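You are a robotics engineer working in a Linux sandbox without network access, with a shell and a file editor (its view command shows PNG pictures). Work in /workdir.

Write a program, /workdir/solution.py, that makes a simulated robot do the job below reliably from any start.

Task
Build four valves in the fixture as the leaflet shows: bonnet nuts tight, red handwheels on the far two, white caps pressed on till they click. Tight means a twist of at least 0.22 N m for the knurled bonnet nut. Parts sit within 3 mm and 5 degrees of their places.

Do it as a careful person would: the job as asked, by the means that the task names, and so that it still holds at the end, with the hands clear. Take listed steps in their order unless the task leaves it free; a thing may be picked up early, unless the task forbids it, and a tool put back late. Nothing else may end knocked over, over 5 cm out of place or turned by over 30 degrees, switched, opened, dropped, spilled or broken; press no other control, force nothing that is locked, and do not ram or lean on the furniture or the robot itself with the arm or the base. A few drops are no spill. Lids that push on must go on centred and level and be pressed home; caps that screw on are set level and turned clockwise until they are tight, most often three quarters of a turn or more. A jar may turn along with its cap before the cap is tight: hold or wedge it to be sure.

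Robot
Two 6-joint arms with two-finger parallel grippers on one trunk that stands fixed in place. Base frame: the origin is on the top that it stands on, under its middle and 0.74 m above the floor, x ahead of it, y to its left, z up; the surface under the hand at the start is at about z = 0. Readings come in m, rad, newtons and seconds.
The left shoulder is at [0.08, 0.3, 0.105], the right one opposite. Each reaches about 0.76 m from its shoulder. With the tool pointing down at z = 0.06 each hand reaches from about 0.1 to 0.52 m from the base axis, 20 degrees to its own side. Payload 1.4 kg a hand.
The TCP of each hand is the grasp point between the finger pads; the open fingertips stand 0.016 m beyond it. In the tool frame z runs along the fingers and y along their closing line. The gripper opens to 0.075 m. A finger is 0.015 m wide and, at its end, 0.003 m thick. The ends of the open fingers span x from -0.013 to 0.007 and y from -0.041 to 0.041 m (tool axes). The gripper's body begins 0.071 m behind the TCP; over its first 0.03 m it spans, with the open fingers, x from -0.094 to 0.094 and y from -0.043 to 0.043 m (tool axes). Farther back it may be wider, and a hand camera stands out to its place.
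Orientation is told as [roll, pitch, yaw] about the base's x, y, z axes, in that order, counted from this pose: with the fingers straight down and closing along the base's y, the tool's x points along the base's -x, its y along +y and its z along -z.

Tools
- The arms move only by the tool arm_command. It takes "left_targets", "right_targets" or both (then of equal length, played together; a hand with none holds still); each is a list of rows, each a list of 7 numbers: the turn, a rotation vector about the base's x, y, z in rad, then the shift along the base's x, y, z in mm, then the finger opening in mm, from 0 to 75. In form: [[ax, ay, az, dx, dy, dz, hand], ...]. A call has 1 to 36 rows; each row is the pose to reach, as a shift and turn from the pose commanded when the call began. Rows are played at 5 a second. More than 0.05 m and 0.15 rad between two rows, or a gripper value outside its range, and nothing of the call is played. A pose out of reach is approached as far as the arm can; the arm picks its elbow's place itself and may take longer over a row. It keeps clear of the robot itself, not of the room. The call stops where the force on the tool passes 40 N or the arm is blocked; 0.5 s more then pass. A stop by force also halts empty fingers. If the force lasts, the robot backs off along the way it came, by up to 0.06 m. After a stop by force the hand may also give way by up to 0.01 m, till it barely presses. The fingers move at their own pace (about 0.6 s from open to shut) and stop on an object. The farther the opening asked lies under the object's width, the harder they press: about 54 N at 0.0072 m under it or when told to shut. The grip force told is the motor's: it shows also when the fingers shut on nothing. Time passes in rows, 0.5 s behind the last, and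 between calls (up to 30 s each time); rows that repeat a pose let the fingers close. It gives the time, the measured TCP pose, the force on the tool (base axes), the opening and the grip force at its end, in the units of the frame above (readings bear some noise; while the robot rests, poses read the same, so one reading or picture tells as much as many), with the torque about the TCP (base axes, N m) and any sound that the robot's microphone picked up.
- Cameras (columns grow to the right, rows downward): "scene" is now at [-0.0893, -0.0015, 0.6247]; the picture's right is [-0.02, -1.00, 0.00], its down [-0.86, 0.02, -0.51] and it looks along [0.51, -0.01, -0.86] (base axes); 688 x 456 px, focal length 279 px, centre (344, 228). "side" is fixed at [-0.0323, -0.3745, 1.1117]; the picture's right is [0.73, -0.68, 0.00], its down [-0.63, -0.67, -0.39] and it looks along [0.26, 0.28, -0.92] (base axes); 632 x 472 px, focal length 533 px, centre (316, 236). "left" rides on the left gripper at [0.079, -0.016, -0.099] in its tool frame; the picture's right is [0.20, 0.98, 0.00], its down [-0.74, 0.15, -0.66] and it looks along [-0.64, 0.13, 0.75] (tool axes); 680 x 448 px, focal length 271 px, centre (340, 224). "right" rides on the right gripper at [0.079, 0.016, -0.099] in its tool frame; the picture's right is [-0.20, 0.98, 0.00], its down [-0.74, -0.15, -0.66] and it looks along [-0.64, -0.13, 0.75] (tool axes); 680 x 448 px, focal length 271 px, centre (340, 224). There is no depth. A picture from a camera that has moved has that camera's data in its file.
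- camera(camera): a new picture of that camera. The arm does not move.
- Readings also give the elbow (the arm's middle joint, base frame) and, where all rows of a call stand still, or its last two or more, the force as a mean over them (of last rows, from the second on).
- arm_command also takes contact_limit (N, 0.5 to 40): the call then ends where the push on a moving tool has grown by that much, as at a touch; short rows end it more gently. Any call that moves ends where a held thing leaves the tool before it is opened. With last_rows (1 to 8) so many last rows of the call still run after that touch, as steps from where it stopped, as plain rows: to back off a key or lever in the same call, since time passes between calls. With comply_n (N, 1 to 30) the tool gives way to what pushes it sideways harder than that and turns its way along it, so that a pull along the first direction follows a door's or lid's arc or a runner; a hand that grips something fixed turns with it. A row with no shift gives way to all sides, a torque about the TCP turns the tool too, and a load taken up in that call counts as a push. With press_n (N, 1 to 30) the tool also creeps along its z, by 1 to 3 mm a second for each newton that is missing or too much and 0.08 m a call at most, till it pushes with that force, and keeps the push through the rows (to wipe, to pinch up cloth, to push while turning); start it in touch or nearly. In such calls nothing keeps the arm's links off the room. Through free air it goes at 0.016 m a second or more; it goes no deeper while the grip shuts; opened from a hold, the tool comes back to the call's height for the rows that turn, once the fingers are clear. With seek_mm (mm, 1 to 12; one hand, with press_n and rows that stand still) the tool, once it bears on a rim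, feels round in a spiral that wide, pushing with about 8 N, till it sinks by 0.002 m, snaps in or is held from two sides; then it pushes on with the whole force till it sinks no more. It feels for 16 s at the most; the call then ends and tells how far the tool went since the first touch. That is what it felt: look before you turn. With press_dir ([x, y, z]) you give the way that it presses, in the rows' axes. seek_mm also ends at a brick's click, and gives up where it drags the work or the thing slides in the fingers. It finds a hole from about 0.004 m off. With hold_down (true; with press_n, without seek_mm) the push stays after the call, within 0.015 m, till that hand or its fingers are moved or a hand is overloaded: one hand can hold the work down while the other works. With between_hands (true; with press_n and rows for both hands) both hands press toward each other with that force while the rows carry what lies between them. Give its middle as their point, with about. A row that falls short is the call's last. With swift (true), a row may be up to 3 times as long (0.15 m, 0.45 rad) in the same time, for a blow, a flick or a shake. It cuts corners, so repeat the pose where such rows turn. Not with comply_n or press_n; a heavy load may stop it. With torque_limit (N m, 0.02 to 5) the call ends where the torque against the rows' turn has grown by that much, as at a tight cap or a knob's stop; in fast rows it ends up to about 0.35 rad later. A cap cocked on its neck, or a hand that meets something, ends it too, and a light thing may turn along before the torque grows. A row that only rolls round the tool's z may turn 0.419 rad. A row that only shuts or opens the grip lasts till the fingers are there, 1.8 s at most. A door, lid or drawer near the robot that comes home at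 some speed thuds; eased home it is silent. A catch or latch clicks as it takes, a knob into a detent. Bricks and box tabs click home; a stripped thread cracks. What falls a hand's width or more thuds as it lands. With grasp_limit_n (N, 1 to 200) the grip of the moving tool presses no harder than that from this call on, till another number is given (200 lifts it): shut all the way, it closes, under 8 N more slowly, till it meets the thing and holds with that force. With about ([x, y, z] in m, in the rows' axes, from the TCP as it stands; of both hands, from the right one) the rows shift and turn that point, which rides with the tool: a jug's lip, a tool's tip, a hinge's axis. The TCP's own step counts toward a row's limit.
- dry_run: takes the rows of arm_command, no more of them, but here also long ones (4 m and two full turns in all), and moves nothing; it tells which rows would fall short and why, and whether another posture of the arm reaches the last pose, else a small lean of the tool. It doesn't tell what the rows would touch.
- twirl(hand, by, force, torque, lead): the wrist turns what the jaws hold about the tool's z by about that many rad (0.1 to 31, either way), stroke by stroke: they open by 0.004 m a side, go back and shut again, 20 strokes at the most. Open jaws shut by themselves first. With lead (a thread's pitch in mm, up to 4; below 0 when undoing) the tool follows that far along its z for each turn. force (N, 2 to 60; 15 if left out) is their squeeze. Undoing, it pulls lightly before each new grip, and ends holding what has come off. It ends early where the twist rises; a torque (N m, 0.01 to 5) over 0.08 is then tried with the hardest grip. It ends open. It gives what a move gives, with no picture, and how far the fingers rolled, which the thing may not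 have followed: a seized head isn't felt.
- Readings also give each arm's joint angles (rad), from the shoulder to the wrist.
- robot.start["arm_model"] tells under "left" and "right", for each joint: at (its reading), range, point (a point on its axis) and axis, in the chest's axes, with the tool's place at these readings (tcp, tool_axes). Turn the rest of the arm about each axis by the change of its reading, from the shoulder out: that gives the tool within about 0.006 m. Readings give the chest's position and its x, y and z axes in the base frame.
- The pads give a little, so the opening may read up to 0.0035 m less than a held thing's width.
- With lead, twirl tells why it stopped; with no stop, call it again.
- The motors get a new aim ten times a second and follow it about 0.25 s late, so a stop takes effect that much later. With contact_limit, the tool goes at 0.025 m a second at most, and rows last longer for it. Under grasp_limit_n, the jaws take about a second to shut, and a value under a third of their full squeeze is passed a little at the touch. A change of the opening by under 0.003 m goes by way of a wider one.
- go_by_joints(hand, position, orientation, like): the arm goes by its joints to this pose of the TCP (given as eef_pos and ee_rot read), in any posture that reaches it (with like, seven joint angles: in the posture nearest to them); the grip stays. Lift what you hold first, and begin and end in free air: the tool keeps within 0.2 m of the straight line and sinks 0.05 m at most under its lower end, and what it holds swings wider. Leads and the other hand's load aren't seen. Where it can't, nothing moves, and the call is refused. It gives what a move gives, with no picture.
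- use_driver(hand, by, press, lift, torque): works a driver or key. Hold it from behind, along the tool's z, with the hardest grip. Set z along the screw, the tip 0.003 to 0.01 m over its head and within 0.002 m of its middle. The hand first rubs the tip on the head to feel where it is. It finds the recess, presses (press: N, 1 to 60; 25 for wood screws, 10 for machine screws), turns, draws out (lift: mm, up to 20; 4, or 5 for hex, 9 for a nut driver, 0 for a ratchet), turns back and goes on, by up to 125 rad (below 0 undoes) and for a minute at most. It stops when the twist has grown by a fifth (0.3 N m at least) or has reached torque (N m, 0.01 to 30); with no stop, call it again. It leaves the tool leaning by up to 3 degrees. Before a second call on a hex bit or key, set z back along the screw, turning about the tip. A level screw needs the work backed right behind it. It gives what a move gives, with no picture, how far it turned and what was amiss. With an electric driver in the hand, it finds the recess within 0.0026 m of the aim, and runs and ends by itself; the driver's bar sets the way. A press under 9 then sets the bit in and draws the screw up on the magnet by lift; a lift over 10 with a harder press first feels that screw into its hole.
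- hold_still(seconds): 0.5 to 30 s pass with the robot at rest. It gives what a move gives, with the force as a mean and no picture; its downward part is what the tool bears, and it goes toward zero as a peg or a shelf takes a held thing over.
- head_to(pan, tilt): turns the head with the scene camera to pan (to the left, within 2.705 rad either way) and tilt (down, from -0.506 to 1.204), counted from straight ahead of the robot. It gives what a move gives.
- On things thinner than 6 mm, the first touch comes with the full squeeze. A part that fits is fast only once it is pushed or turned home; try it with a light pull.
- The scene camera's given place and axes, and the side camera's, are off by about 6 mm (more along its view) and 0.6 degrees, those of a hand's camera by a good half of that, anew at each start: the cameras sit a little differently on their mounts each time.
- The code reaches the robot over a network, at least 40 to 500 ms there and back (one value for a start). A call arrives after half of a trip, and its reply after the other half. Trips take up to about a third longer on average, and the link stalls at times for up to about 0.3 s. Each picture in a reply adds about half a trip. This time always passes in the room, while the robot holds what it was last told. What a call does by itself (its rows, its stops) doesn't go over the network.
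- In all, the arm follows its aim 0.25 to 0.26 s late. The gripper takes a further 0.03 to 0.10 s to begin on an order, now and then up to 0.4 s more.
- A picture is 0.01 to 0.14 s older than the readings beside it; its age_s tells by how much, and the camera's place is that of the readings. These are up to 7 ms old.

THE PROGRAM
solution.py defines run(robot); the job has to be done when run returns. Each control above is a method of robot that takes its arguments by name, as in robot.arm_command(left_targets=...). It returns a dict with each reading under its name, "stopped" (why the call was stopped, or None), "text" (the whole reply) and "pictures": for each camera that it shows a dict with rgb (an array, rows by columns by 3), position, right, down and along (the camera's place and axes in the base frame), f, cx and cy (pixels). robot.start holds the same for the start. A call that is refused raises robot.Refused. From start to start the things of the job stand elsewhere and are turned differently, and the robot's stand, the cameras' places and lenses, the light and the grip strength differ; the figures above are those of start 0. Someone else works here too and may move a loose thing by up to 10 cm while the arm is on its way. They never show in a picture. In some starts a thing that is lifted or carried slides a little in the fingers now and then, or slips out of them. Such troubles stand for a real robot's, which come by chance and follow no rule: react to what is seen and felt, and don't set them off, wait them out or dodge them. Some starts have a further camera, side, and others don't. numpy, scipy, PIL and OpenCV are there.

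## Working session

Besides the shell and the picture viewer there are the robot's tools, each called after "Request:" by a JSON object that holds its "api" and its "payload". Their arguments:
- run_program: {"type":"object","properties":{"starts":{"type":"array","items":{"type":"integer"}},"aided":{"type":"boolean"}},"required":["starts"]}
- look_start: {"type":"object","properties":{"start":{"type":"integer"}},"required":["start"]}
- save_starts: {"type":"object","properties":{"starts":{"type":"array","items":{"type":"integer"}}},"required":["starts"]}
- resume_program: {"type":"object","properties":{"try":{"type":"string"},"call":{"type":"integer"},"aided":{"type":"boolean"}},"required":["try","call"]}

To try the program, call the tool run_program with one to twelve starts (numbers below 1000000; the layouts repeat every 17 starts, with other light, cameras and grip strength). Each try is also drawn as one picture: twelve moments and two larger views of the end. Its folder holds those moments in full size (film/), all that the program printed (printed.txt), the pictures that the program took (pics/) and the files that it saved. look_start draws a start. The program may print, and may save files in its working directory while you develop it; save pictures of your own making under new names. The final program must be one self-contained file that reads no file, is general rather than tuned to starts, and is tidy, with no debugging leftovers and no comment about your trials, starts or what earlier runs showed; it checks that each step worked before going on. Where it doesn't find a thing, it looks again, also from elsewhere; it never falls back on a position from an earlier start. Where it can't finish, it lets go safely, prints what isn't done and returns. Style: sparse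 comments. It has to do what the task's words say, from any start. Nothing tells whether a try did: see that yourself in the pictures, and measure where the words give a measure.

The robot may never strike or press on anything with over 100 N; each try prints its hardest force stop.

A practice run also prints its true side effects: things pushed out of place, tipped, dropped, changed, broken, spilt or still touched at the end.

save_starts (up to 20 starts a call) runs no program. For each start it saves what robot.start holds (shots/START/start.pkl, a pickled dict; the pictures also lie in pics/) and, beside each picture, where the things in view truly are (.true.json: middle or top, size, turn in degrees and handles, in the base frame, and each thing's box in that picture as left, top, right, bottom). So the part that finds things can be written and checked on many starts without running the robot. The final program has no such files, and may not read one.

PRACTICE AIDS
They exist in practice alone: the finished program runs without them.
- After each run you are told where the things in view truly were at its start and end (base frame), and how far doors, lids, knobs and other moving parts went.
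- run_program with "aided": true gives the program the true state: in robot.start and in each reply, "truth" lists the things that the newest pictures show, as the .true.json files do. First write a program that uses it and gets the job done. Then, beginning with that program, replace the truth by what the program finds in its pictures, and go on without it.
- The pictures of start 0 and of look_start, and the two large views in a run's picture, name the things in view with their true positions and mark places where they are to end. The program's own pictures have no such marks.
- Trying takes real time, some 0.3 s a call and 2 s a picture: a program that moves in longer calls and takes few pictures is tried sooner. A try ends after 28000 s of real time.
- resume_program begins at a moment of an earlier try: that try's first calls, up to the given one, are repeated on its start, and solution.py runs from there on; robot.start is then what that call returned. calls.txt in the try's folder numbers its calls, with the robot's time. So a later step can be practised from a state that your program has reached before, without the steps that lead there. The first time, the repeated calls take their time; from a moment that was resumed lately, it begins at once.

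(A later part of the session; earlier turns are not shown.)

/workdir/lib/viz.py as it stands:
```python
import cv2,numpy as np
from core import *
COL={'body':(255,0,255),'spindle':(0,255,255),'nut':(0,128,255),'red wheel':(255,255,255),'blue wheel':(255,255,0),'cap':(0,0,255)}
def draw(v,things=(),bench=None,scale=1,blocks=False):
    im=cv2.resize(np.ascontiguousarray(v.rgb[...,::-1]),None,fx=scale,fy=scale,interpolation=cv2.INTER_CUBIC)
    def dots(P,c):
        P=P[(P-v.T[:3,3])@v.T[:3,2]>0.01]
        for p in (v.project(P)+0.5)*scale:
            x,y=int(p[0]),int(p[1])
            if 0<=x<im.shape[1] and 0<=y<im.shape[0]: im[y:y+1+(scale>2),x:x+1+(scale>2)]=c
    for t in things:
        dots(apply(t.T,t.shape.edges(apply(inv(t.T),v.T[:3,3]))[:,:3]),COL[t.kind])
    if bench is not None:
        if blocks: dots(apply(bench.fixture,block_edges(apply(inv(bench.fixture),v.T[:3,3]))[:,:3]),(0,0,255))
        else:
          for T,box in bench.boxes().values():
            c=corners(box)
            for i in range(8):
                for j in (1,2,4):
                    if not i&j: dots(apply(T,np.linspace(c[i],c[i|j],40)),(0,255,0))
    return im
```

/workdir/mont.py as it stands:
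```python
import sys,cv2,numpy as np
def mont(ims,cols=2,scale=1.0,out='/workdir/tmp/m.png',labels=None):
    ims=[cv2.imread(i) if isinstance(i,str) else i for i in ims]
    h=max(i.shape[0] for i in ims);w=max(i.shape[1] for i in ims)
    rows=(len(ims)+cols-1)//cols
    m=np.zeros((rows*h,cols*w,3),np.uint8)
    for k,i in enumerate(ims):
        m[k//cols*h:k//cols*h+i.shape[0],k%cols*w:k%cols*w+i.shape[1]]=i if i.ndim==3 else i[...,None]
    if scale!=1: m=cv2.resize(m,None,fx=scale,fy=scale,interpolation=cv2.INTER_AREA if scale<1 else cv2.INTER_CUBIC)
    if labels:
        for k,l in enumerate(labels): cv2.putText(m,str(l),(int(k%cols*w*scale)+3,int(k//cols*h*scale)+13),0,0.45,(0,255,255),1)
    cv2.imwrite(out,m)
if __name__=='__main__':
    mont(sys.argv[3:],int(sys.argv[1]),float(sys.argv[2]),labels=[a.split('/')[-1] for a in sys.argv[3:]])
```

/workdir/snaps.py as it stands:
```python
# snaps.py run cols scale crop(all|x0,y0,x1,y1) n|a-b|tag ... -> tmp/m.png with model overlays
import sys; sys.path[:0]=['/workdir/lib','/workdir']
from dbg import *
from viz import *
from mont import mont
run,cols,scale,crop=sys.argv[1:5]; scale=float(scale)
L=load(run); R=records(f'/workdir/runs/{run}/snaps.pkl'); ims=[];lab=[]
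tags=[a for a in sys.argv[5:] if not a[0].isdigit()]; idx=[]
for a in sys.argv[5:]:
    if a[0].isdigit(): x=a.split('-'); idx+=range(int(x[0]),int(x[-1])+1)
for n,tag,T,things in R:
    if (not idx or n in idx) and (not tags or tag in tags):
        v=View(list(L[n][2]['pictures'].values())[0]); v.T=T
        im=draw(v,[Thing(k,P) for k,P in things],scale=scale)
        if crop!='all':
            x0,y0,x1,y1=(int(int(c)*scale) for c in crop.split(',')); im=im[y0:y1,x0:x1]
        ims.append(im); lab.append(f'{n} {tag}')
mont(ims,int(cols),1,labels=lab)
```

Request:
{"api": "run_program", "payload": {"starts": [67,1019,1002,1003,1005,1007,1015,1004,1006,1009,1011,1018], "aided": true}}

```text
start 67: the program ran to its end; ended at 1564 s after 856 calls; force stops 0; side effects: none; picture: runs/025_start67/film.png
truly, at the start (base frame, m): nickel-plated valve body middle [0.302, 0.197, 0.025], turned -2.0 degrees; valve spindle middle [0.522, 0.067, 0.032], turned 139.0 degrees; red handwheel middle [0.462, -0.244, 0.007], turned 17.0 degrees; nickel-plated valve body middle [0.145, -0.16, 0.025], turned -8.0 degrees; valve spindle middle [0.238, 0.02, 0.032], turned -10.0 degrees; red handwheel middle [0.287, -0.62, 0.007], turned -123.0 degrees; nickel-plated valve body middle [0.204, -0.333, 0.025], turned 63.0 degrees; valve spindle middle [0.277, -0.033, 0.032], turned 126.0 degrees; blue handwheel middle [0.589, -0.588, 0.007], turned -107.0 degrees; nickel-plated valve body middle [0.119, -0.451, 0.025], turned 147.0 degrees; valve spindle middle [0.42, 0.029, 0.037], turned 88.0 degrees; blue handwheel middle [0.45, -0.416, 0.007], turned -118.0 degrees; knurled bonnet nut middle [0.287, -0.409, 0.009], turned 134.0 degrees; white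 spindle cap middle [0.377, 0.172, 0.007], turned 24.0 degrees; knurled bonnet nut middle [0.453, -0.094, 0.009], turned -171.0 degrees; white spindle cap middle [0.057, 0.065, 0.007], turned 18.0 degrees
truly, at the end (base frame, m): nickel-plated valve body middle [0.358, -0.205, 0.039], turned -92.0 degrees; valve spindle middle [0.273, -0.095, 0.075], turned 108.0 degrees; red handwheel middle [0.369, -0.095, 0.09], turned 16.0 degrees; nickel-plated valve body middle [0.262, -0.095, 0.039], turned -91.0 degrees; valve spindle middle [0.274, -0.205, 0.075], turned -26.0 degrees; red handwheel middle [0.369, -0.205, 0.09], turned -63.0 degrees; nickel-plated valve body middle [0.358, -0.095, 0.039], turned -91.0 degrees; valve spindle middle [0.369, -0.205, 0.075], turned 60.0 degrees; blue handwheel middle [0.273, -0.096, 0.09], turned -62.0 degrees; nickel-plated valve body middle [0.262, -0.205, 0.039], turned -92.0 degrees; valve spindle middle [0.37, -0.095, 0.075], turned 76.0 degrees; blue handwheel middle [0.273, -0.205, 0.09], turned -104.0 degrees; knurled bonnet nut middle [0.37, -0.205, 0.066], turned -33.0 degrees; white spindle cap middle [0.37, -0.095, 0.104], turned -81.0 degrees; knurled bonnet nut middle [0.37, -0.095, 0.066], turned 51.0 degrees; white spindle cap middle [0.369, -0.205, 0.104], turned 3.0 degrees
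the fingers did not close on the spindle; trying again
the part is not where it was seen; trying again
body: done
spindle: done
nut: done
red wheel: done
blue wheel: done
cap: done

start 1019: the program ran to its end; ended at 1486 s after 974 calls; force stops 0; side effects: none; picture: runs/025_start1019/film.png
truly, at the start (base frame, m): nickel-plated valve body middle [0.302, 0.197, 0.025], turned -2.0 degrees; valve spindle middle [0.522, 0.067, 0.032], turned 139.0 degrees; red handwheel middle [0.462, -0.244, 0.007], turned 17.0 degrees; nickel-plated valve body middle [0.145, -0.16, 0.025], turned -8.0 degrees; valve spindle middle [0.238, 0.02, 0.032], turned -10.0 degrees; red handwheel middle [0.287, -0.62, 0.007], turned -123.0 degrees; nickel-plated valve body middle [0.204, -0.333, 0.025], turned 63.0 degrees; valve spindle middle [0.277, -0.033, 0.032], turned 126.0 degrees; blue handwheel middle [0.589, -0.588, 0.007], turned -107.0 degrees; nickel-plated valve body middle [0.119, -0.451, 0.025], turned 147.0 degrees; valve spindle middle [0.42, 0.029, 0.037], turned 88.0 degrees; blue handwheel middle [0.45, -0.416, 0.007], turned -118.0 degrees; knurled bonnet nut middle [0.287, -0.409, 0.009], turned 134.0 degrees; white spindle cap middle [0.377, 0.172, 0.007], turned 24.0 degrees; knurled bonnet nut middle [0.453, -0.094, 0.009], turned -171.0 degrees; white spindle cap middle [0.057, 0.065, 0.007], turned 18.0 degrees
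truly, at the end (base frame, m): nickel-plated valve body middle [0.358, -0.205, 0.039], turned -92.0 degrees; valve spindle middle [0.274, -0.095, 0.075], turned 106.0 degrees; red handwheel middle [0.369, -0.095, 0.09], turned 16.0 degrees; nickel-plated valve body middle [0.262, -0.095, 0.039], turned -91.0 degrees; valve spindle middle [0.275, -0.205, 0.075], turned -27.0 degrees; red handwheel middle [0.369, -0.205, 0.09], turned -63.0 degrees; nickel-plated valve body middle [0.358, -0.095, 0.039], turned -91.0 degrees; valve spindle middle [0.369, -0.205, 0.075], turned 79.0 degrees; blue handwheel middle [0.274, -0.095, 0.09], turned -46.0 degrees; nickel-plated valve body middle [0.262, -0.205, 0.039], turned -91.0 degrees; valve spindle middle [0.369, -0.095, 0.075], turned 100.0 degrees; blue handwheel middle [0.274, -0.205, 0.09], turned -104.0 degrees; knurled bonnet nut middle [0.37, -0.205, 0.066], turned -17.0 degrees; white spindle cap middle [0.369, -0.095, 0.104], turned 100.0 degrees; knurled bonnet nut middle [0.37, -0.095, 0.066], turned 52.0 degrees; white spindle cap middle [0.369, -0.205, 0.104], turned 19.0 degrees
no way to get at the spindle; trying again
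the part is not where it was seen; trying again
body: done
spindle: done
nut: done
red wheel: done
blue wheel: done
cap: done

start 1002: the program ran to its end; ended at 1357 s after 794 calls; force stops 0; side effects: none; picture: runs/025_start1002/film.png
truly, at the start (base frame, m): nickel-plated valve body middle [0.302, 0.197, 0.025], turned -2.0 degrees; valve spindle middle [0.522, 0.067, 0.032], turned 139.0 degrees; red handwheel middle [0.462, -0.244, 0.007], turned 17.0 degrees; nickel-plated valve body middle [0.145, -0.16, 0.025], turned -8.0 degrees; valve spindle middle [0.238, 0.02, 0.032], turned -10.0 degrees; red handwheel middle [0.287, -0.62, 0.007], turned -123.0 degrees; nickel-plated valve body middle [0.204, -0.333, 0.025], turned 63.0 degrees; valve spindle middle [0.277, -0.033, 0.032], turned 126.0 degrees; blue handwheel middle [0.589, -0.588, 0.007], turned -107.0 degrees; nickel-plated valve body middle [0.119, -0.451, 0.025], turned 147.0 degrees; valve spindle middle [0.42, 0.029, 0.037], turned 88.0 degrees; blue handwheel middle [0.45, -0.416, 0.007], turned -118.0 degrees; knurled bonnet nut middle [0.287, -0.409, 0.009], turned 134.0 degrees; white spindle cap middle [0.377, 0.172, 0.007], turned 24.0 degrees; knurled bonnet nut middle [0.453, -0.094, 0.009], turned -171.0 degrees; white spindle cap middle [0.057, 0.065, 0.007], turned 18.0 degrees
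truly, at the end (base frame, m): nickel-plated valve body middle [0.358, -0.205, 0.039], turned -91.0 degrees; valve spindle middle [0.274, -0.095, 0.075], turned 108.0 degrees; red handwheel middle [0.369, -0.095, 0.09], turned 17.0 degrees; nickel-plated valve body middle [0.262, -0.096, 0.039], turned -91.0 degrees; valve spindle middle [0.274, -0.205, 0.075], turned -31.0 degrees; red handwheel middle [0.37, -0.206, 0.09], turned -63.0 degrees; nickel-plated valve body middle [0.358, -0.095, 0.039], turned -92.0 degrees; valve spindle middle [0.37, -0.206, 0.075], turned 66.0 degrees; blue handwheel middle [0.274, -0.096, 0.09], turned -47.0 degrees; nickel-plated valve body middle [0.262, -0.205, 0.039], turned -91.0 degrees; valve spindle middle [0.369, -0.095, 0.075], turned 100.0 degrees; blue handwheel middle [0.273, -0.205, 0.09], turned -104.0 degrees; knurled bonnet nut middle [0.274, -0.096, 0.066], turned 12.0 degrees; white spindle cap middle [0.369, -0.095, 0.104], turned 100.0 degrees; knurled bonnet nut middle [0.37, -0.095, 0.066], turned 51.0 degrees; white spindle cap middle [0.37, -0.206, 0.104], turned 33.0 degrees
the nut is not between the fingers; trying again
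body: done
spindle: done
nut: done
red wheel: done
blue wheel: done
cap: done

start 1003: the program ran to its end; ended at 1643 s after 837 calls; force stops 0; side effects: none; picture: runs/025_start1003/film.png
truly, at the start (base frame, m): nickel-plated valve body middle [0.154, 0.183, 0.025], turned 84.0 degrees; valve spindle middle [0.23, 0.155, 0.032], turned -124.0 degrees; red handwheel middle [0.504, -0.164, 0.007], turned -139.0 degrees; nickel-plated valve body middle [0.507, 0.026, 0.025], turned -171.0 degrees; valve spindle middle [0.149, -0.073, 0.032], turned 61.0 degrees; red handwheel middle [0.428, -0.568, 0.007], turned 162.0 degrees; nickel-plated valve body middle [0.215, -0.239, 0.025], turned 51.0 degrees; valve spindle middle [0.305, 0.235, 0.032], turned 175.0 degrees; blue handwheel middle [0.407, -0.482, 0.007], turned -148.0 degrees; nickel-plated valve body middle [0.561, -0.4, 0.025], turned 163.0 degrees; valve spindle middle [0.432, 0.195, 0.032], turned -13.0 degrees; blue handwheel middle [0.473, -0.246, 0.007], turned 26.0 degrees; knurled bonnet nut middle [0.149, -0.138, 0.009], turned -115.0 degrees; white spindle cap middle [0.341, 0.38, 0.007], turned 129.0 degrees; knurled bonnet nut middle [0.351, -0.222, 0.009], turned 127.0 degrees; white spindle cap middle [0.141, 0.283, 0.007], turned 174.0 degrees
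truly, at the end (base frame, m): nickel-plated valve body middle [0.357, 0.004, 0.039], turned -91.0 degrees; valve spindle middle [0.274, 0.006, 0.075], turned -141.0 degrees; red handwheel middle [0.369, -0.105, 0.09], turned -155.0 degrees; nickel-plated valve body middle [0.262, 0.005, 0.039], turned -91.0 degrees; valve spindle middle [0.369, 0.004, 0.075], turned 100.0 degrees; red handwheel middle [0.369, 0.004, 0.09], turned -92.0 degrees; nickel-plated valve body middle [0.358, -0.105, 0.039], turned -91.0 degrees; valve spindle middle [0.274, -0.106, 0.075], turned 135.0 degrees; blue handwheel middle [0.274, 0.005, 0.09], turned -103.0 degrees; nickel-plated valve body middle [0.262, -0.105, 0.039], turned -91.0 degrees; valve spindle middle [0.37, -0.106, 0.075], turned -56.0 degrees; blue handwheel middle [0.274, -0.106, 0.09], turned 26.0 degrees; knurled bonnet nut middle [0.274, 0.005, 0.066], turned 77.0 degrees; white spindle cap middle [0.369, 0.004, 0.104], turned 83.0 degrees; knurled bonnet nut middle [0.37, 0.004, 0.066], turned -11.0 degrees; white spindle cap middle [0.37, -0.106, 0.104], turned 128.0 degrees
body: done
spindle: done
nut: done
red wheel: done
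blue wheel: done
cap: done

start 1005: the program ran to its end; ended at 1891 s after 918 calls; force stops 0; side effects: none; picture: runs/025_start1005/film.png
truly, at the start (base frame, m): nickel-plated valve body middle [0.233, 0.406, 0.025], turned -165.0 degrees; valve spindle middle [0.471, 0.112, 0.032], turned -110.0 degrees; red handwheel middle [0.448, -0.085, 0.007], turned 16.0 degrees; nickel-plated valve body middle [0.09, 0.14, 0.025], turned -26.0 degrees; valve spindle middle [0.401, 0.498, 0.032], turned -129.0 degrees; red handwheel middle [0.231, -0.274, 0.007], turned 7.0 degrees; nickel-plated valve body middle [0.213, -0.162, 0.025], turned -43.0 degrees; valve spindle middle [0.46, 0.174, 0.032], turned -93.0 degrees; blue handwheel middle [0.461, -0.397, 0.007], turned -157.0 degrees; nickel-plated valve body middle [0.162, -0.049, 0.025], turned 117.0 degrees; valve spindle middle [0.524, 0.305, 0.032], turned -142.0 degrees; blue handwheel middle [0.438, -0.221, 0.007], turned 113.0 degrees; knurled bonnet nut middle [0.503, 0.002, 0.009], turned -87.0 degrees; white spindle cap middle [0.178, 0.225, 0.007], turned -69.0 degrees; knurled bonnet nut middle [0.309, -0.104, 0.009], turned 66.0 degrees; white spindle cap middle [0.502, 0.219, 0.007], turned -77.0 degrees
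truly, at the end (base frame, m): nickel-plated valve body middle [0.358, 0.105, 0.039], turned -91.0 degrees; valve spindle middle [0.37, -0.006, 0.075], turned -112.0 degrees; red handwheel middle [0.369, 0.104, 0.09], turned 45.0 degrees; nickel-plated valve body middle [0.358, -0.006, 0.039], turned -92.0 degrees; valve spindle middle [0.274, 0.105, 0.075], turned 149.0 degrees; red handwheel middle [0.369, -0.006, 0.09], turned 82.0 degrees; nickel-plated valve body middle [0.262, -0.005, 0.039], turned -91.0 degrees; valve spindle middle [0.274, -0.006, 0.075], turned -147.0 degrees; blue handwheel middle [0.273, 0.105, 0.09], turned -96.0 degrees; nickel-plated valve body middle [0.262, 0.105, 0.039], turned -91.0 degrees; blue handwheel middle [0.273, -0.006, 0.09], turned 114.0 degrees; knurled bonnet nut middle [0.37, 0.105, 0.066], turned 61.0 degrees; white spindle cap middle [0.274, 0.105, 0.104], turned -145.0 degrees; knurled bonnet nut middle [0.274, 0.105, 0.066], turned -72.0 degrees; white spindle cap middle [0.37, 0.104, 0.104], turned -93.0 degrees; knurled bonnet nut middle [0.37, -0.006, 0.066], turned -29.0 degrees
the part is not where it was seen; trying again
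the part is not where it was seen; trying again
the part is not where it was seen; trying again
the part is not where it was seen; trying again
the part is not where it was seen; trying again
the cap is not between the fingers; trying again
the part is not where it was seen; trying again
giving up: not every cap could be found and fitted
body: done
spindle: done
nut: done
red wheel: done
blue wheel: done
cap: NOT DONE at far right

start 1007: the program ran to its end; ended at 1390 s after 855 calls; force stops 0; side effects: none; picture: runs/025_start1007/film.png
truly, at the start (base frame, m): nickel-plated valve body middle [0.07, 0.47, 0.025], turned -130.0 degrees; valve spindle middle [0.201, 0.61, 0.032], turned 130.0 degrees; red handwheel middle [0.446, 0.172, 0.007], turned 154.0 degrees; nickel-plated valve body middle [0.459, 0.642, 0.025], turned 62.0 degrees; valve spindle middle [0.416, 0.409, 0.032], turned 159.0 degrees; red handwheel middle [0.442, -0.123, 0.007], turned -137.0 degrees; nickel-plated valve body middle [0.167, 0.244, 0.025], turned -82.0 degrees; valve spindle middle [0.198, 0.326, 0.032], turned -47.0 degrees; blue handwheel middle [0.254, -0.259, 0.007], turned -162.0 degrees; nickel-plated valve body middle [0.338, 0.004, 0.025], turned -68.0 degrees; valve spindle middle [0.475, 0.259, 0.032], turned 66.0 degrees; blue handwheel middle [0.456, 0.074, 0.007], turned 47.0 degrees; knurled bonnet nut middle [0.208, 0.126, 0.009], turned 131.0 degrees; white spindle cap middle [0.5, 0.414, 0.007], turned 71.0 degrees; knurled bonnet nut middle [0.499, -0.005, 0.009], turned -178.0 degrees; white spindle cap middle [0.302, 0.485, 0.007], turned -20.0 degrees
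truly, at the end (base frame, m): nickel-plated valve body middle [0.358, 0.305, 0.039], turned -91.0 degrees; valve spindle middle [0.274, 0.304, 0.075], turned 53.0 degrees; red handwheel middle [0.369, 0.305, 0.09], turned 139.0 degrees; nickel-plated valve body middle [0.358, 0.195, 0.039], turned -91.0 degrees; valve spindle middle [0.37, 0.194, 0.075], turned -105.0 degrees; red handwheel middle [0.37, 0.194, 0.09], turned -122.0 degrees; nickel-plated valve body middle [0.262, 0.305, 0.039], turned -91.0 degrees; blue handwheel middle [0.274, 0.196, 0.09], turned -28.0 degrees; nickel-plated valve body middle [0.262, 0.195, 0.039], turned -91.0 degrees; valve spindle middle [0.274, 0.195, 0.075], turned 30.0 degrees; blue handwheel middle [0.274, 0.305, 0.09], turned 63.0 degrees; knurled bonnet nut middle [0.274, 0.195, 0.066], turned -146.0 degrees; white spindle cap middle [0.274, 0.304, 0.104], turned 72.0 degrees; knurled bonnet nut middle [0.37, 0.194, 0.066], turned -31.0 degrees; white spindle cap middle [0.37, 0.194, 0.104], turned -34.0 degrees; knurled bonnet nut middle [0.274, 0.305, 0.066], turned 123.0 degrees
the spindle slipped out of the fingers; trying again
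body: done
spindle: done
nut: done
red wheel: done
blue wheel: done
cap: done

start 1015: the program ran to its end; ended at 1550 s after 1028 calls; force stops 0; side effects: none; picture: runs/025_start1015/film.png
truly, at the start (base frame, m): nickel-plated valve body middle [0.151, 0.237, 0.025], turned 105.0 degrees; valve spindle middle [0.461, 0.261, 0.032], turned -18.0 degrees; red handwheel middle [0.417, -0.085, 0.007], turned 97.0 degrees; nickel-plated valve body middle [0.127, 0.05, 0.025], turned -130.0 degrees; valve spindle middle [0.269, 0.333, 0.032], turned 20.0 degrees; red handwheel middle [0.462, -0.221, 0.007], turned 101.0 degrees; nickel-plated valve body middle [0.295, -0.15, 0.025], turned -55.0 degrees; valve spindle middle [0.303, 0.249, 0.032], turned -91.0 degrees; blue handwheel middle [0.41, -0.42, 0.007], turned -170.0 degrees; nickel-plated valve body middle [0.18, -0.341, 0.025], turned -48.0 degrees; valve spindle middle [0.571, 0.279, 0.032], turned -119.0 degrees; blue handwheel middle [0.197, -0.219, 0.007], turned 144.0 degrees; knurled bonnet nut middle [0.13, -0.081, 0.009], turned 106.0 degrees; white spindle cap middle [0.463, 0.115, 0.007], turned 147.0 degrees; knurled bonnet nut middle [0.506, -0.003, 0.009], turned 161.0 degrees; white spindle cap middle [0.453, 0.06, 0.007], turned 99.0 degrees
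truly, at the end (base frame, m): nickel-plated valve body middle [0.358, 0.105, 0.039], turned -92.0 degrees; valve spindle middle [0.274, -0.005, 0.075], turned -10.0 degrees; red handwheel middle [0.37, 0.105, 0.09], turned 81.0 degrees; nickel-plated valve body middle [0.262, 0.105, 0.039], turned -92.0 degrees; valve spindle middle [0.274, 0.106, 0.075], turned -42.0 degrees; red handwheel middle [0.369, -0.006, 0.09], turned 131.0 degrees; nickel-plated valve body middle [0.262, -0.005, 0.039], turned -91.0 degrees; valve spindle middle [0.37, 0.105, 0.075], turned -114.0 degrees; blue handwheel middle [0.274, -0.005, 0.09], turned -125.0 degrees; nickel-plated valve body middle [0.358, -0.005, 0.039], turned -92.0 degrees; valve spindle middle [0.37, -0.006, 0.075], turned -141.0 degrees; blue handwheel middle [0.274, 0.106, 0.09], turned -126.0 degrees; knurled bonnet nut middle [0.274, 0.105, 0.066], turned -48.0 degrees; white spindle cap middle [0.274, -0.005, 0.104], turned 133.0 degrees; knurled bonnet nut middle [0.37, 0.105, 0.066], turned -53.0 degrees; white spindle cap middle [0.37, -0.006, 0.104], turned 128.0 degrees
the fingers did not close on the spindle; trying again
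body: done
spindle: done
nut: done
red wheel: done
blue wheel: done
cap: done

start 1004: the program ran to its end; ended at 1266 s after 746 calls; force stops 0; side effects: none; picture: runs/025_start1004/film.png
truly, at the start (base frame, m): nickel-plated valve body middle [0.484, 0.385, 0.025], turned -83.0 degrees; valve spindle middle [0.22, 0.519, 0.032], turned -30.0 degrees; red handwheel middle [0.324, -0.056, 0.007], turned 78.0 degrees; nickel-plated valve body middle [0.411, -0.028, 0.025], turned -99.0 degrees; valve spindle middle [0.411, 0.34, 0.032], turned -153.0 degrees; red handwheel middle [0.503, -0.23, 0.007], turned 5.0 degrees; nickel-plated valve body middle [0.065, 0.112, 0.025], turned -145.0 degrees; blue handwheel middle [0.427, -0.331, 0.007], turned 127.0 degrees; nickel-plated valve body middle [0.027, -0.15, 0.025], turned 105.0 degrees; valve spindle middle [0.279, 0.539, 0.032], turned 68.0 degrees; blue handwheel middle [0.427, -0.164, 0.007], turned -68.0 degrees; knurled bonnet nut middle [0.209, -0.143, 0.009], turned 146.0 degrees; white spindle cap middle [0.36, 0.517, 0.007], turned -34.0 degrees; knurled bonnet nut middle [0.091, -0.051, 0.009], turned -114.0 degrees; white spindle cap middle [0.401, 0.226, 0.007], turned 88.0 degrees; knurled bonnet nut middle [0.491, -0.095, 0.009], turned 167.0 degrees
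truly, at the end (base frame, m): nickel-plated valve body middle [0.212, 0.155, 0.039], turned -92.0 degrees; valve spindle middle [0.321, 0.044, 0.075], turned -129.0 degrees; red handwheel middle [0.319, 0.156, 0.09], turned 77.0 degrees; nickel-plated valve body middle [0.212, 0.045, 0.039], turned -91.0 degrees; valve spindle middle [0.224, 0.155, 0.075], turned 148.0 degrees; red handwheel middle [0.32, 0.045, 0.09], turned 64.0 degrees; nickel-plated valve body middle [0.308, 0.155, 0.039], turned -92.0 degrees; blue handwheel middle [0.223, 0.045, 0.09], turned 171.0 degrees; nickel-plated valve body middle [0.308, 0.045, 0.039], turned -92.0 degrees; valve spindle middle [0.223, 0.045, 0.075], turned -8.0 degrees; blue handwheel middle [0.224, 0.155, 0.09], turned -23.0 degrees; knurled bonnet nut middle [0.224, 0.154, 0.066], turned -69.0 degrees; white spindle cap middle [0.32, 0.155, 0.104], turned -109.0 degrees; knurled bonnet nut middle [0.32, 0.155, 0.066], turned -11.0 degrees; white spindle cap middle [0.225, 0.155, 0.104], turned 72.0 degrees; knurled bonnet nut middle [0.32, 0.044, 0.066], turned -15.0 degrees
body: done
spindle: done
nut: done
red wheel: done
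blue wheel: done
cap: done

start 1006: the program ran to its end; ended at 1444 s after 882 calls; force stops 0; side effects: none; picture: runs/025_start1006/film.png
truly, at the start (base frame, m): nickel-plated valve body middle [0.169, 0.116, 0.025], turned -71.0 degrees; valve spindle middle [0.213, 0.204, 0.032], turned -11.0 degrees; red handwheel middle [0.465, 0.005, 0.007], turned 54.0 degrees; nickel-plated valve body middle [0.481, 0.335, 0.025], turned -169.0 degrees; valve spindle middle [0.199, 0.372, 0.032], turned -134.0 degrees; red handwheel middle [0.308, -0.329, 0.007], turned -5.0 degrees; nickel-plated valve body middle [0.306, -0.161, 0.025], turned -15.0 degrees; valve spindle middle [0.136, 0.178, 0.015], turned -115.0 degrees; blue handwheel middle [0.437, -0.351, 0.007], turned -51.0 degrees; nickel-plated valve body middle [0.156, -0.005, 0.025], turned 163.0 degrees; valve spindle middle [0.434, 0.206, 0.032], turned 106.0 degrees; blue handwheel middle [0.414, -0.226, 0.007], turned -36.0 degrees; knurled bonnet nut middle [0.513, -0.156, 0.009], turned -9.0 degrees; white spindle cap middle [0.469, 0.445, 0.007], turned -37.0 degrees; knurled bonnet nut middle [0.152, -0.173, 0.009], turned 154.0 degrees; white spindle cap middle [0.437, 0.096, 0.007], turned 164.0 degrees
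truly, at the end (base frame, m): nickel-plated valve body middle [0.262, 0.105, 0.039], turned -92.0 degrees; valve spindle middle [0.274, -0.005, 0.075], turned -59.0 degrees; red handwheel middle [0.37, 0.105, 0.09], turned 54.0 degrees; nickel-plated valve body middle [0.262, -0.005, 0.039], turned -92.0 degrees; valve spindle middle [0.273, 0.105, 0.075], turned 108.0 degrees; red handwheel middle [0.37, -0.006, 0.09], turned 54.0 degrees; nickel-plated valve body middle [0.358, -0.005, 0.039], turned -91.0 degrees; valve spindle middle [0.37, -0.006, 0.075], turned -126.0 degrees; blue handwheel middle [0.273, 0.105, 0.09], turned -6.0 degrees; nickel-plated valve body middle [0.358, 0.105, 0.039], turned -92.0 degrees; valve spindle middle [0.37, 0.104, 0.075], turned 97.0 degrees; blue handwheel middle [0.273, -0.005, 0.09], turned -36.0 degrees; knurled bonnet nut middle [0.37, -0.005, 0.066], turned -163.0 degrees; white spindle cap middle [0.273, 0.105, 0.104], turned -98.0 degrees; knurled bonnet nut middle [0.274, 0.105, 0.066], turned -77.0 degrees; white spindle cap middle [0.37, -0.006, 0.104], turned 105.0 degrees
body: done
spindle: done
nut: done
red wheel: done
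blue wheel: done
cap: done

start 1009: the program ran to its end; ended at 1315 s after 800 calls; force stops 0; side effects: none; picture: runs/025_start1009/film.png
truly, at the start (base frame, m): nickel-plated valve body middle [0.246, 0.432, 0.025], turned -155.0 degrees; valve spindle middle [0.227, 0.164, 0.032], turned -36.0 degrees; red handwheel middle [0.386, -0.119, 0.007], turned -114.0 degrees; nickel-plated valve body middle [0.548, 0.313, 0.025], turned 110.0 degrees; valve spindle middle [0.431, 0.479, 0.032], turned -94.0 degrees; red handwheel middle [0.363, -0.218, 0.007], turned -78.0 degrees; nickel-plated valve body middle [0.22, -0.141, 0.025], turned 101.0 degrees; valve spindle middle [0.446, 0.29, 0.032], turned 0.0 degrees; blue handwheel middle [0.627, -0.369, 0.007], turned 31.0 degrees; nickel-plated valve body middle [0.125, 0.06, 0.025], turned 5.0 degrees; valve spindle middle [0.263, 0.216, 0.032], turned 82.0 degrees; blue handwheel middle [0.464, -0.201, 0.007], turned -68.0 degrees; knurled bonnet nut middle [0.512, -0.131, 0.009], turned 19.0 degrees; white spindle cap middle [0.451, 0.332, 0.007], turned -149.0 degrees; knurled bonnet nut middle [0.478, 0.096, 0.009], turned 15.0 degrees; white spindle cap middle [0.517, 0.212, 0.007], turned -6.0 degrees
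truly, at the end (base frame, m): nickel-plated valve body middle [0.262, 0.105, 0.039], turned -91.0 degrees; valve spindle middle [0.37, -0.005, 0.075], turned -30.0 degrees; red handwheel middle [0.369, 0.104, 0.09], turned -129.0 degrees; nickel-plated valve body middle [0.262, -0.005, 0.039], turned -91.0 degrees; valve spindle middle [0.274, 0.105, 0.075], turned -172.0 degrees; red handwheel middle [0.37, -0.005, 0.09], turned -34.0 degrees; nickel-plated valve body middle [0.358, -0.005, 0.039], turned -91.0 degrees; blue handwheel middle [0.274, 0.105, 0.09], turned 75.0 degrees; nickel-plated valve body middle [0.358, 0.105, 0.039], turned -91.0 degrees; valve spindle middle [0.37, 0.104, 0.075], turned 75.0 degrees; blue handwheel middle [0.274, -0.005, 0.09], turned -54.0 degrees; knurled bonnet nut middle [0.37, -0.005, 0.066], turned -179.0 degrees; white spindle cap middle [0.274, 0.105, 0.104], turned -180.0 degrees; knurled bonnet nut middle [0.274, 0.105, 0.066], turned -167.0 degrees; white spindle cap middle [0.37, 0.104, 0.104], turned -37.0 degrees; knurled bonnet nut middle [0.37, 0.104, 0.066], turned -148.0 degrees
body: done
spindle: done
nut: done
red wheel: done
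blue wheel: done
cap: done

start 1011: the program ran to its end; ended at 1872 s after 967 calls; force stops 0; side effects: none; picture: runs/025_start1011/film.png
truly, at the start (base frame, m): nickel-plated valve body middle [0.14, 0.43, 0.025], turned 28.0 degrees; valve spindle middle [0.502, 0.334, 0.032], turned 140.0 degrees; red handwheel middle [0.444, 0.016, 0.007], turned 13.0 degrees; nickel-plated valve body middle [0.17, 0.313, 0.025], turned -166.0 degrees; valve spindle middle [0.49, 0.45, 0.032], turned -157.0 degrees; red handwheel middle [0.384, -0.28, 0.007], turned -134.0 degrees; nickel-plated valve body middle [0.219, -0.218, 0.025], turned 147.0 degrees; valve spindle middle [0.457, 0.148, 0.032], turned 56.0 degrees; blue handwheel middle [0.567, -0.317, 0.007], turned 140.0 degrees; nickel-plated valve body middle [0.18, -0.046, 0.025], turned -69.0 degrees; valve spindle middle [0.455, 0.199, 0.032], turned -119.0 degrees; blue handwheel middle [0.512, -0.066, 0.007], turned -50.0 degrees; knurled bonnet nut middle [0.129, 0.124, 0.009], turned -5.0 degrees; white spindle cap middle [0.189, 0.239, 0.007], turned -7.0 degrees; knurled bonnet nut middle [0.599, -0.134, 0.009], turned -125.0 degrees; white spindle cap middle [0.52, 0.179, 0.007], turned 17.0 degrees
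truly, at the end (base frame, m): nickel-plated valve body middle [0.358, 0.095, 0.039], turned -91.0 degrees; red handwheel middle [0.37, 0.205, 0.09], turned 13.0 degrees; nickel-plated valve body middle [0.358, 0.205, 0.039], turned -91.0 degrees; valve spindle middle [0.274, 0.094, 0.075], turned 146.0 degrees; red handwheel middle [0.37, 0.096, 0.09], turned -89.0 degrees; nickel-plated valve body middle [0.262, 0.205, 0.039], turned -91.0 degrees; valve spindle middle [0.37, 0.205, 0.075], turned 106.0 degrees; blue handwheel middle [0.274, 0.094, 0.09], turned -175.0 degrees; nickel-plated valve body middle [0.262, 0.095, 0.039], turned -92.0 degrees; valve spindle middle [0.37, 0.095, 0.075], turned -107.0 degrees; blue handwheel middle [0.274, 0.205, 0.09], turned 70.0 degrees; knurled bonnet nut middle [0.37, 0.205, 0.066], turned 161.0 degrees; white spindle cap middle [0.37, 0.095, 0.104], turned 53.0 degrees; knurled bonnet nut middle [0.37, 0.095, 0.066], turned 68.0 degrees; white spindle cap middle [0.274, 0.094, 0.104], turned 46.0 degrees; knurled bonnet nut middle [0.274, 0.095, 0.066], turned -110.0 degrees
the nut slipped out of the fingers; trying again
the nut does not go into its seat; trying again
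body: done
spindle: done
nut: done
red wheel: done
blue wheel: done
cap: done

start 1018: the program ran to its end; ended at 1320 s after 788 calls; force stops 0; side effects: none; picture: runs/025_start1018/film.png
truly, at the start (base frame, m): nickel-plated valve body middle [0.244, 0.163, 0.025], turned -112.0 degrees; valve spindle middle [0.138, -0.031, 0.032], turned 166.0 degrees; red handwheel middle [0.45, -0.297, 0.007], turned -68.0 degrees; nickel-plated valve body middle [0.15, -0.174, 0.025], turned 82.0 degrees; valve spindle middle [0.201, -0.062, 0.032], turned 4.0 degrees; red handwheel middle [0.087, -0.488, 0.007], turned -117.0 degrees; nickel-plated valve body middle [0.386, -0.527, 0.025], turned -9.0 degrees; valve spindle middle [0.2, 0.046, 0.032], turned -7.0 degrees; blue handwheel middle [0.281, -0.506, 0.007], turned -107.0 degrees; nickel-plated valve body middle [0.638, -0.516, 0.025], turned 40.0 degrees; valve spindle middle [0.257, 0.062, 0.032], turned -26.0 degrees; blue handwheel middle [0.488, -0.371, 0.007], turned 97.0 degrees; knurled bonnet nut middle [0.373, -0.303, 0.009], turned -169.0 degrees; white spindle cap middle [0.223, 0.002, 0.007], turned 174.0 degrees; knurled bonnet nut middle [0.16, -0.259, 0.009], turned 177.0 degrees; white spindle cap middle [0.423, 0.271, 0.007], turned 175.0 degrees
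truly, at the end (base frame, m): nickel-plated valve body middle [0.262, -0.095, 0.039], turned -91.0 degrees; valve spindle middle [0.274, -0.206, 0.075], turned 147.0 degrees; red handwheel middle [0.369, -0.095, 0.09], turned -25.0 degrees; nickel-plated valve body middle [0.358, -0.095, 0.039], turned -91.0 degrees; valve spindle middle [0.369, -0.095, 0.075], turned 1.0 degrees; red handwheel middle [0.37, -0.204, 0.09], turned 17.0 degrees; nickel-plated valve body middle [0.358, -0.205, 0.039], turned -91.0 degrees; valve spindle middle [0.37, -0.204, 0.075], turned -85.0 degrees; blue handwheel middle [0.274, -0.206, 0.09], turned -78.0 degrees; nickel-plated valve body middle [0.262, -0.205, 0.039], turned -92.0 degrees; valve spindle middle [0.273, -0.095, 0.075], turned -13.0 degrees; blue handwheel middle [0.273, -0.095, 0.09], turned 125.0 degrees; knurled bonnet nut middle [0.37, -0.205, 0.066], turned -39.0 degrees; white spindle cap middle [0.274, -0.206, 0.104], turned 112.0 degrees; knurled bonnet nut middle [0.37, -0.095, 0.066], turned 22.0 degrees; white spindle cap middle [0.273, -0.095, 0.104], turned 84.0 degrees
the part is not where it was seen; trying again
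body: done
spindle: done
nut: done
red wheel: done
blue wheel: done
cap: done
```

```bash
cd /workdir && grep -nE "FETCH|PUSH|SLID|TROUBLE|GIVING UP|SEARCH|plan|hover" runs/025_start1005/trace.txt | sed -n '/cap/,$p' | cut -c1-220 | head -100
```

```text
383:656 FETCH left cap [177.5 217.9 7.8]
385:661 hover cap True cap [177.5 217.9 7.8] [2.21 2.46 -0.49] 1.15 tilt 0.07
387:663 plan 2 [274.2 99.9 96.5] lean 0.20 0.19 tilt 0.07 0.00
404:683 FETCH left cap [503.3 212.6 7.0]
405:685 hover cap True cap [503.3 212.6 7.0] [0.17 0.93 -0.11] 1.23 tilt 0.06
406:686 plan 0 [370.1 99.5 96.5] lean 0.20 0.19 tilt 0.06 0.00
421:702 FETCH left cap [304.2 201.3 7.0]
422:704 hover cap True cap [304.2 201.3 7.0] [0.09 -0.15 -0.03] 1.18 tilt 0.08
423:705 plan 3 [273.7 -10.1 96.5] lean 0.20 0.19 tilt 0.08 0.00
438:721 FETCH left cap [419.6 127.4 7.0]
439:723 hover cap False cap [419.6 127.4 7.0] [0.00 0.00 0.00] 1.20 tilt 0.04
440:723 TROUBLE the part is not where it was seen
441:729 FETCH left cap [418.3 126.7 7.1]
442:731 hover cap False cap [418.3 126.7 7.1] [0.00 0.00 0.00] 1.10 tilt 0.02
443:731 TROUBLE the part is not where it was seen
444:738 FETCH left cap [418.5 127.1 7.1]
445:740 hover cap False cap [418.5 127.1 7.1] [0.00 0.00 0.00] 1.04 tilt 0.03
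446:740 TROUBLE the part is not where it was seen
447:746 FETCH SEARCH cap [array([0.418, 0.126, 0.007])]
448:753 FETCH left cap [418.4 125.8 7.2]
449:755 hover cap False cap [418.4 125.8 7.2] [0.00 0.00 0.00] 1.03 tilt 0.04
450:755 TROUBLE the part is not where it was seen
451:762 FETCH SEARCH cap [array([0.418, 0.127, 0.007])]
452:792 FETCH SEARCH cap [array([0.418, 0.127, 0.007])]
453:825 FETCH left cap [418.4 126.9 7.2]
454:827 hover cap True cap [418.4 126.9 7.2] [0.85 -0.91 -0.08] 1.06 tilt 0.04
455:828 plan 1 [369.7 -10.5 96.5] lean 0.20 0.19 tilt 0.04 0.00
457:830 TROUBLE the cap is not between the fingers
458:837 FETCH SEARCH cap [array([0.418, 0.127, 0.007])]
459:844 FETCH left cap [418.3 126.7 7.1]
460:846 hover cap False cap [418.3 126.7 7.1] [0.00 0.00 0.00] 1.10 tilt 0.02
461:846 TROUBLE the part is not where it was seen
462:852 FETCH SEARCH cap [array([0.419, 0.128, 0.007])]
463:888 FETCH SEARCH cap [array([0.419, 0.128, 0.007])]
464:918 GIVING UP not every cap could be found and fitted
```

View /workdir/runs/025_start1005/film.png

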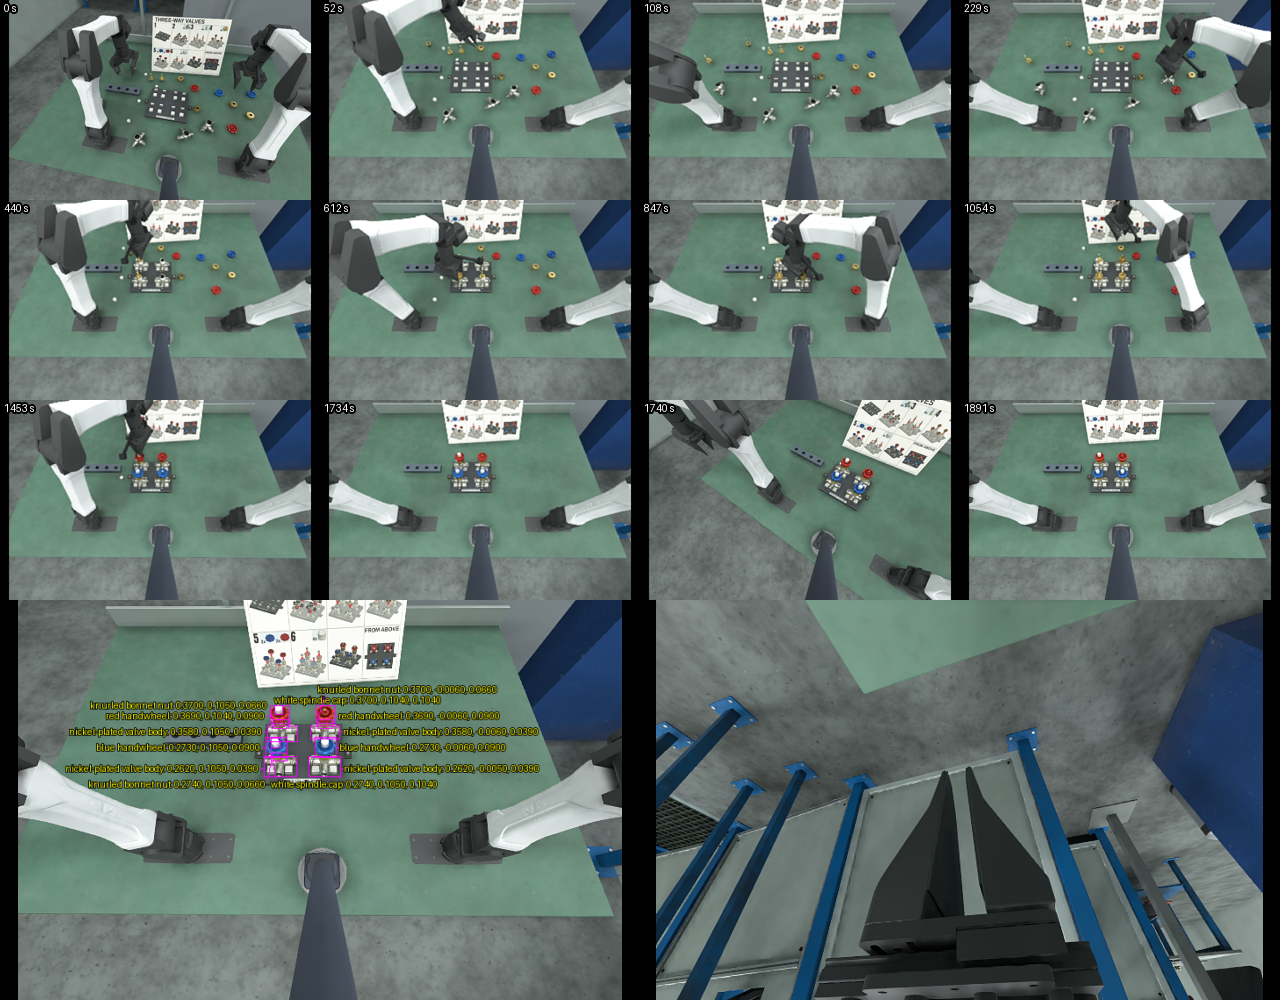

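```bash
cd /workdir && sed -n '438,464p' runs/025_start1005/trace.txt | cut -c1-200 | grep -v FETCH; python3 snaps.py 025_start1005 2 1 all 721-850 && echo done
```

```text
723 hover cap False cap [419.6 127.4 7.0] [0.00 0.00 0.00] 1.20 tilt 0.04
723 TROUBLE the part is not where it was seen
731 hover cap False cap [418.3 126.7 7.1] [0.00 0.00 0.00] 1.10 tilt 0.02
731 TROUBLE the part is not where it was seen
740 hover cap False cap [418.5 127.1 7.1] [0.00 0.00 0.00] 1.04 tilt 0.03
740 TROUBLE the part is not where it was seen
755 hover cap False cap [418.4 125.8 7.2] [0.00 0.00 0.00] 1.03 tilt 0.04
755 TROUBLE the part is not where it was seen
827 hover cap True cap [418.4 126.9 7.2] [0.85 -0.91 -0.08] 1.06 tilt 0.04
828 plan 1 [369.7 -10.5 96.5] lean 0.20 0.19 tilt 0.04 0.00
830 close look [0.00 0.00 0.00] -0.13 0.00
830 TROUBLE the cap is not between the fingers
846 hover cap False cap [418.3 126.7 7.1] [0.00 0.00 0.00] 1.10 tilt 0.02
846 TROUBLE the part is not where it was seen
918 GIVING UP not every cap could be found and fitted
done
```

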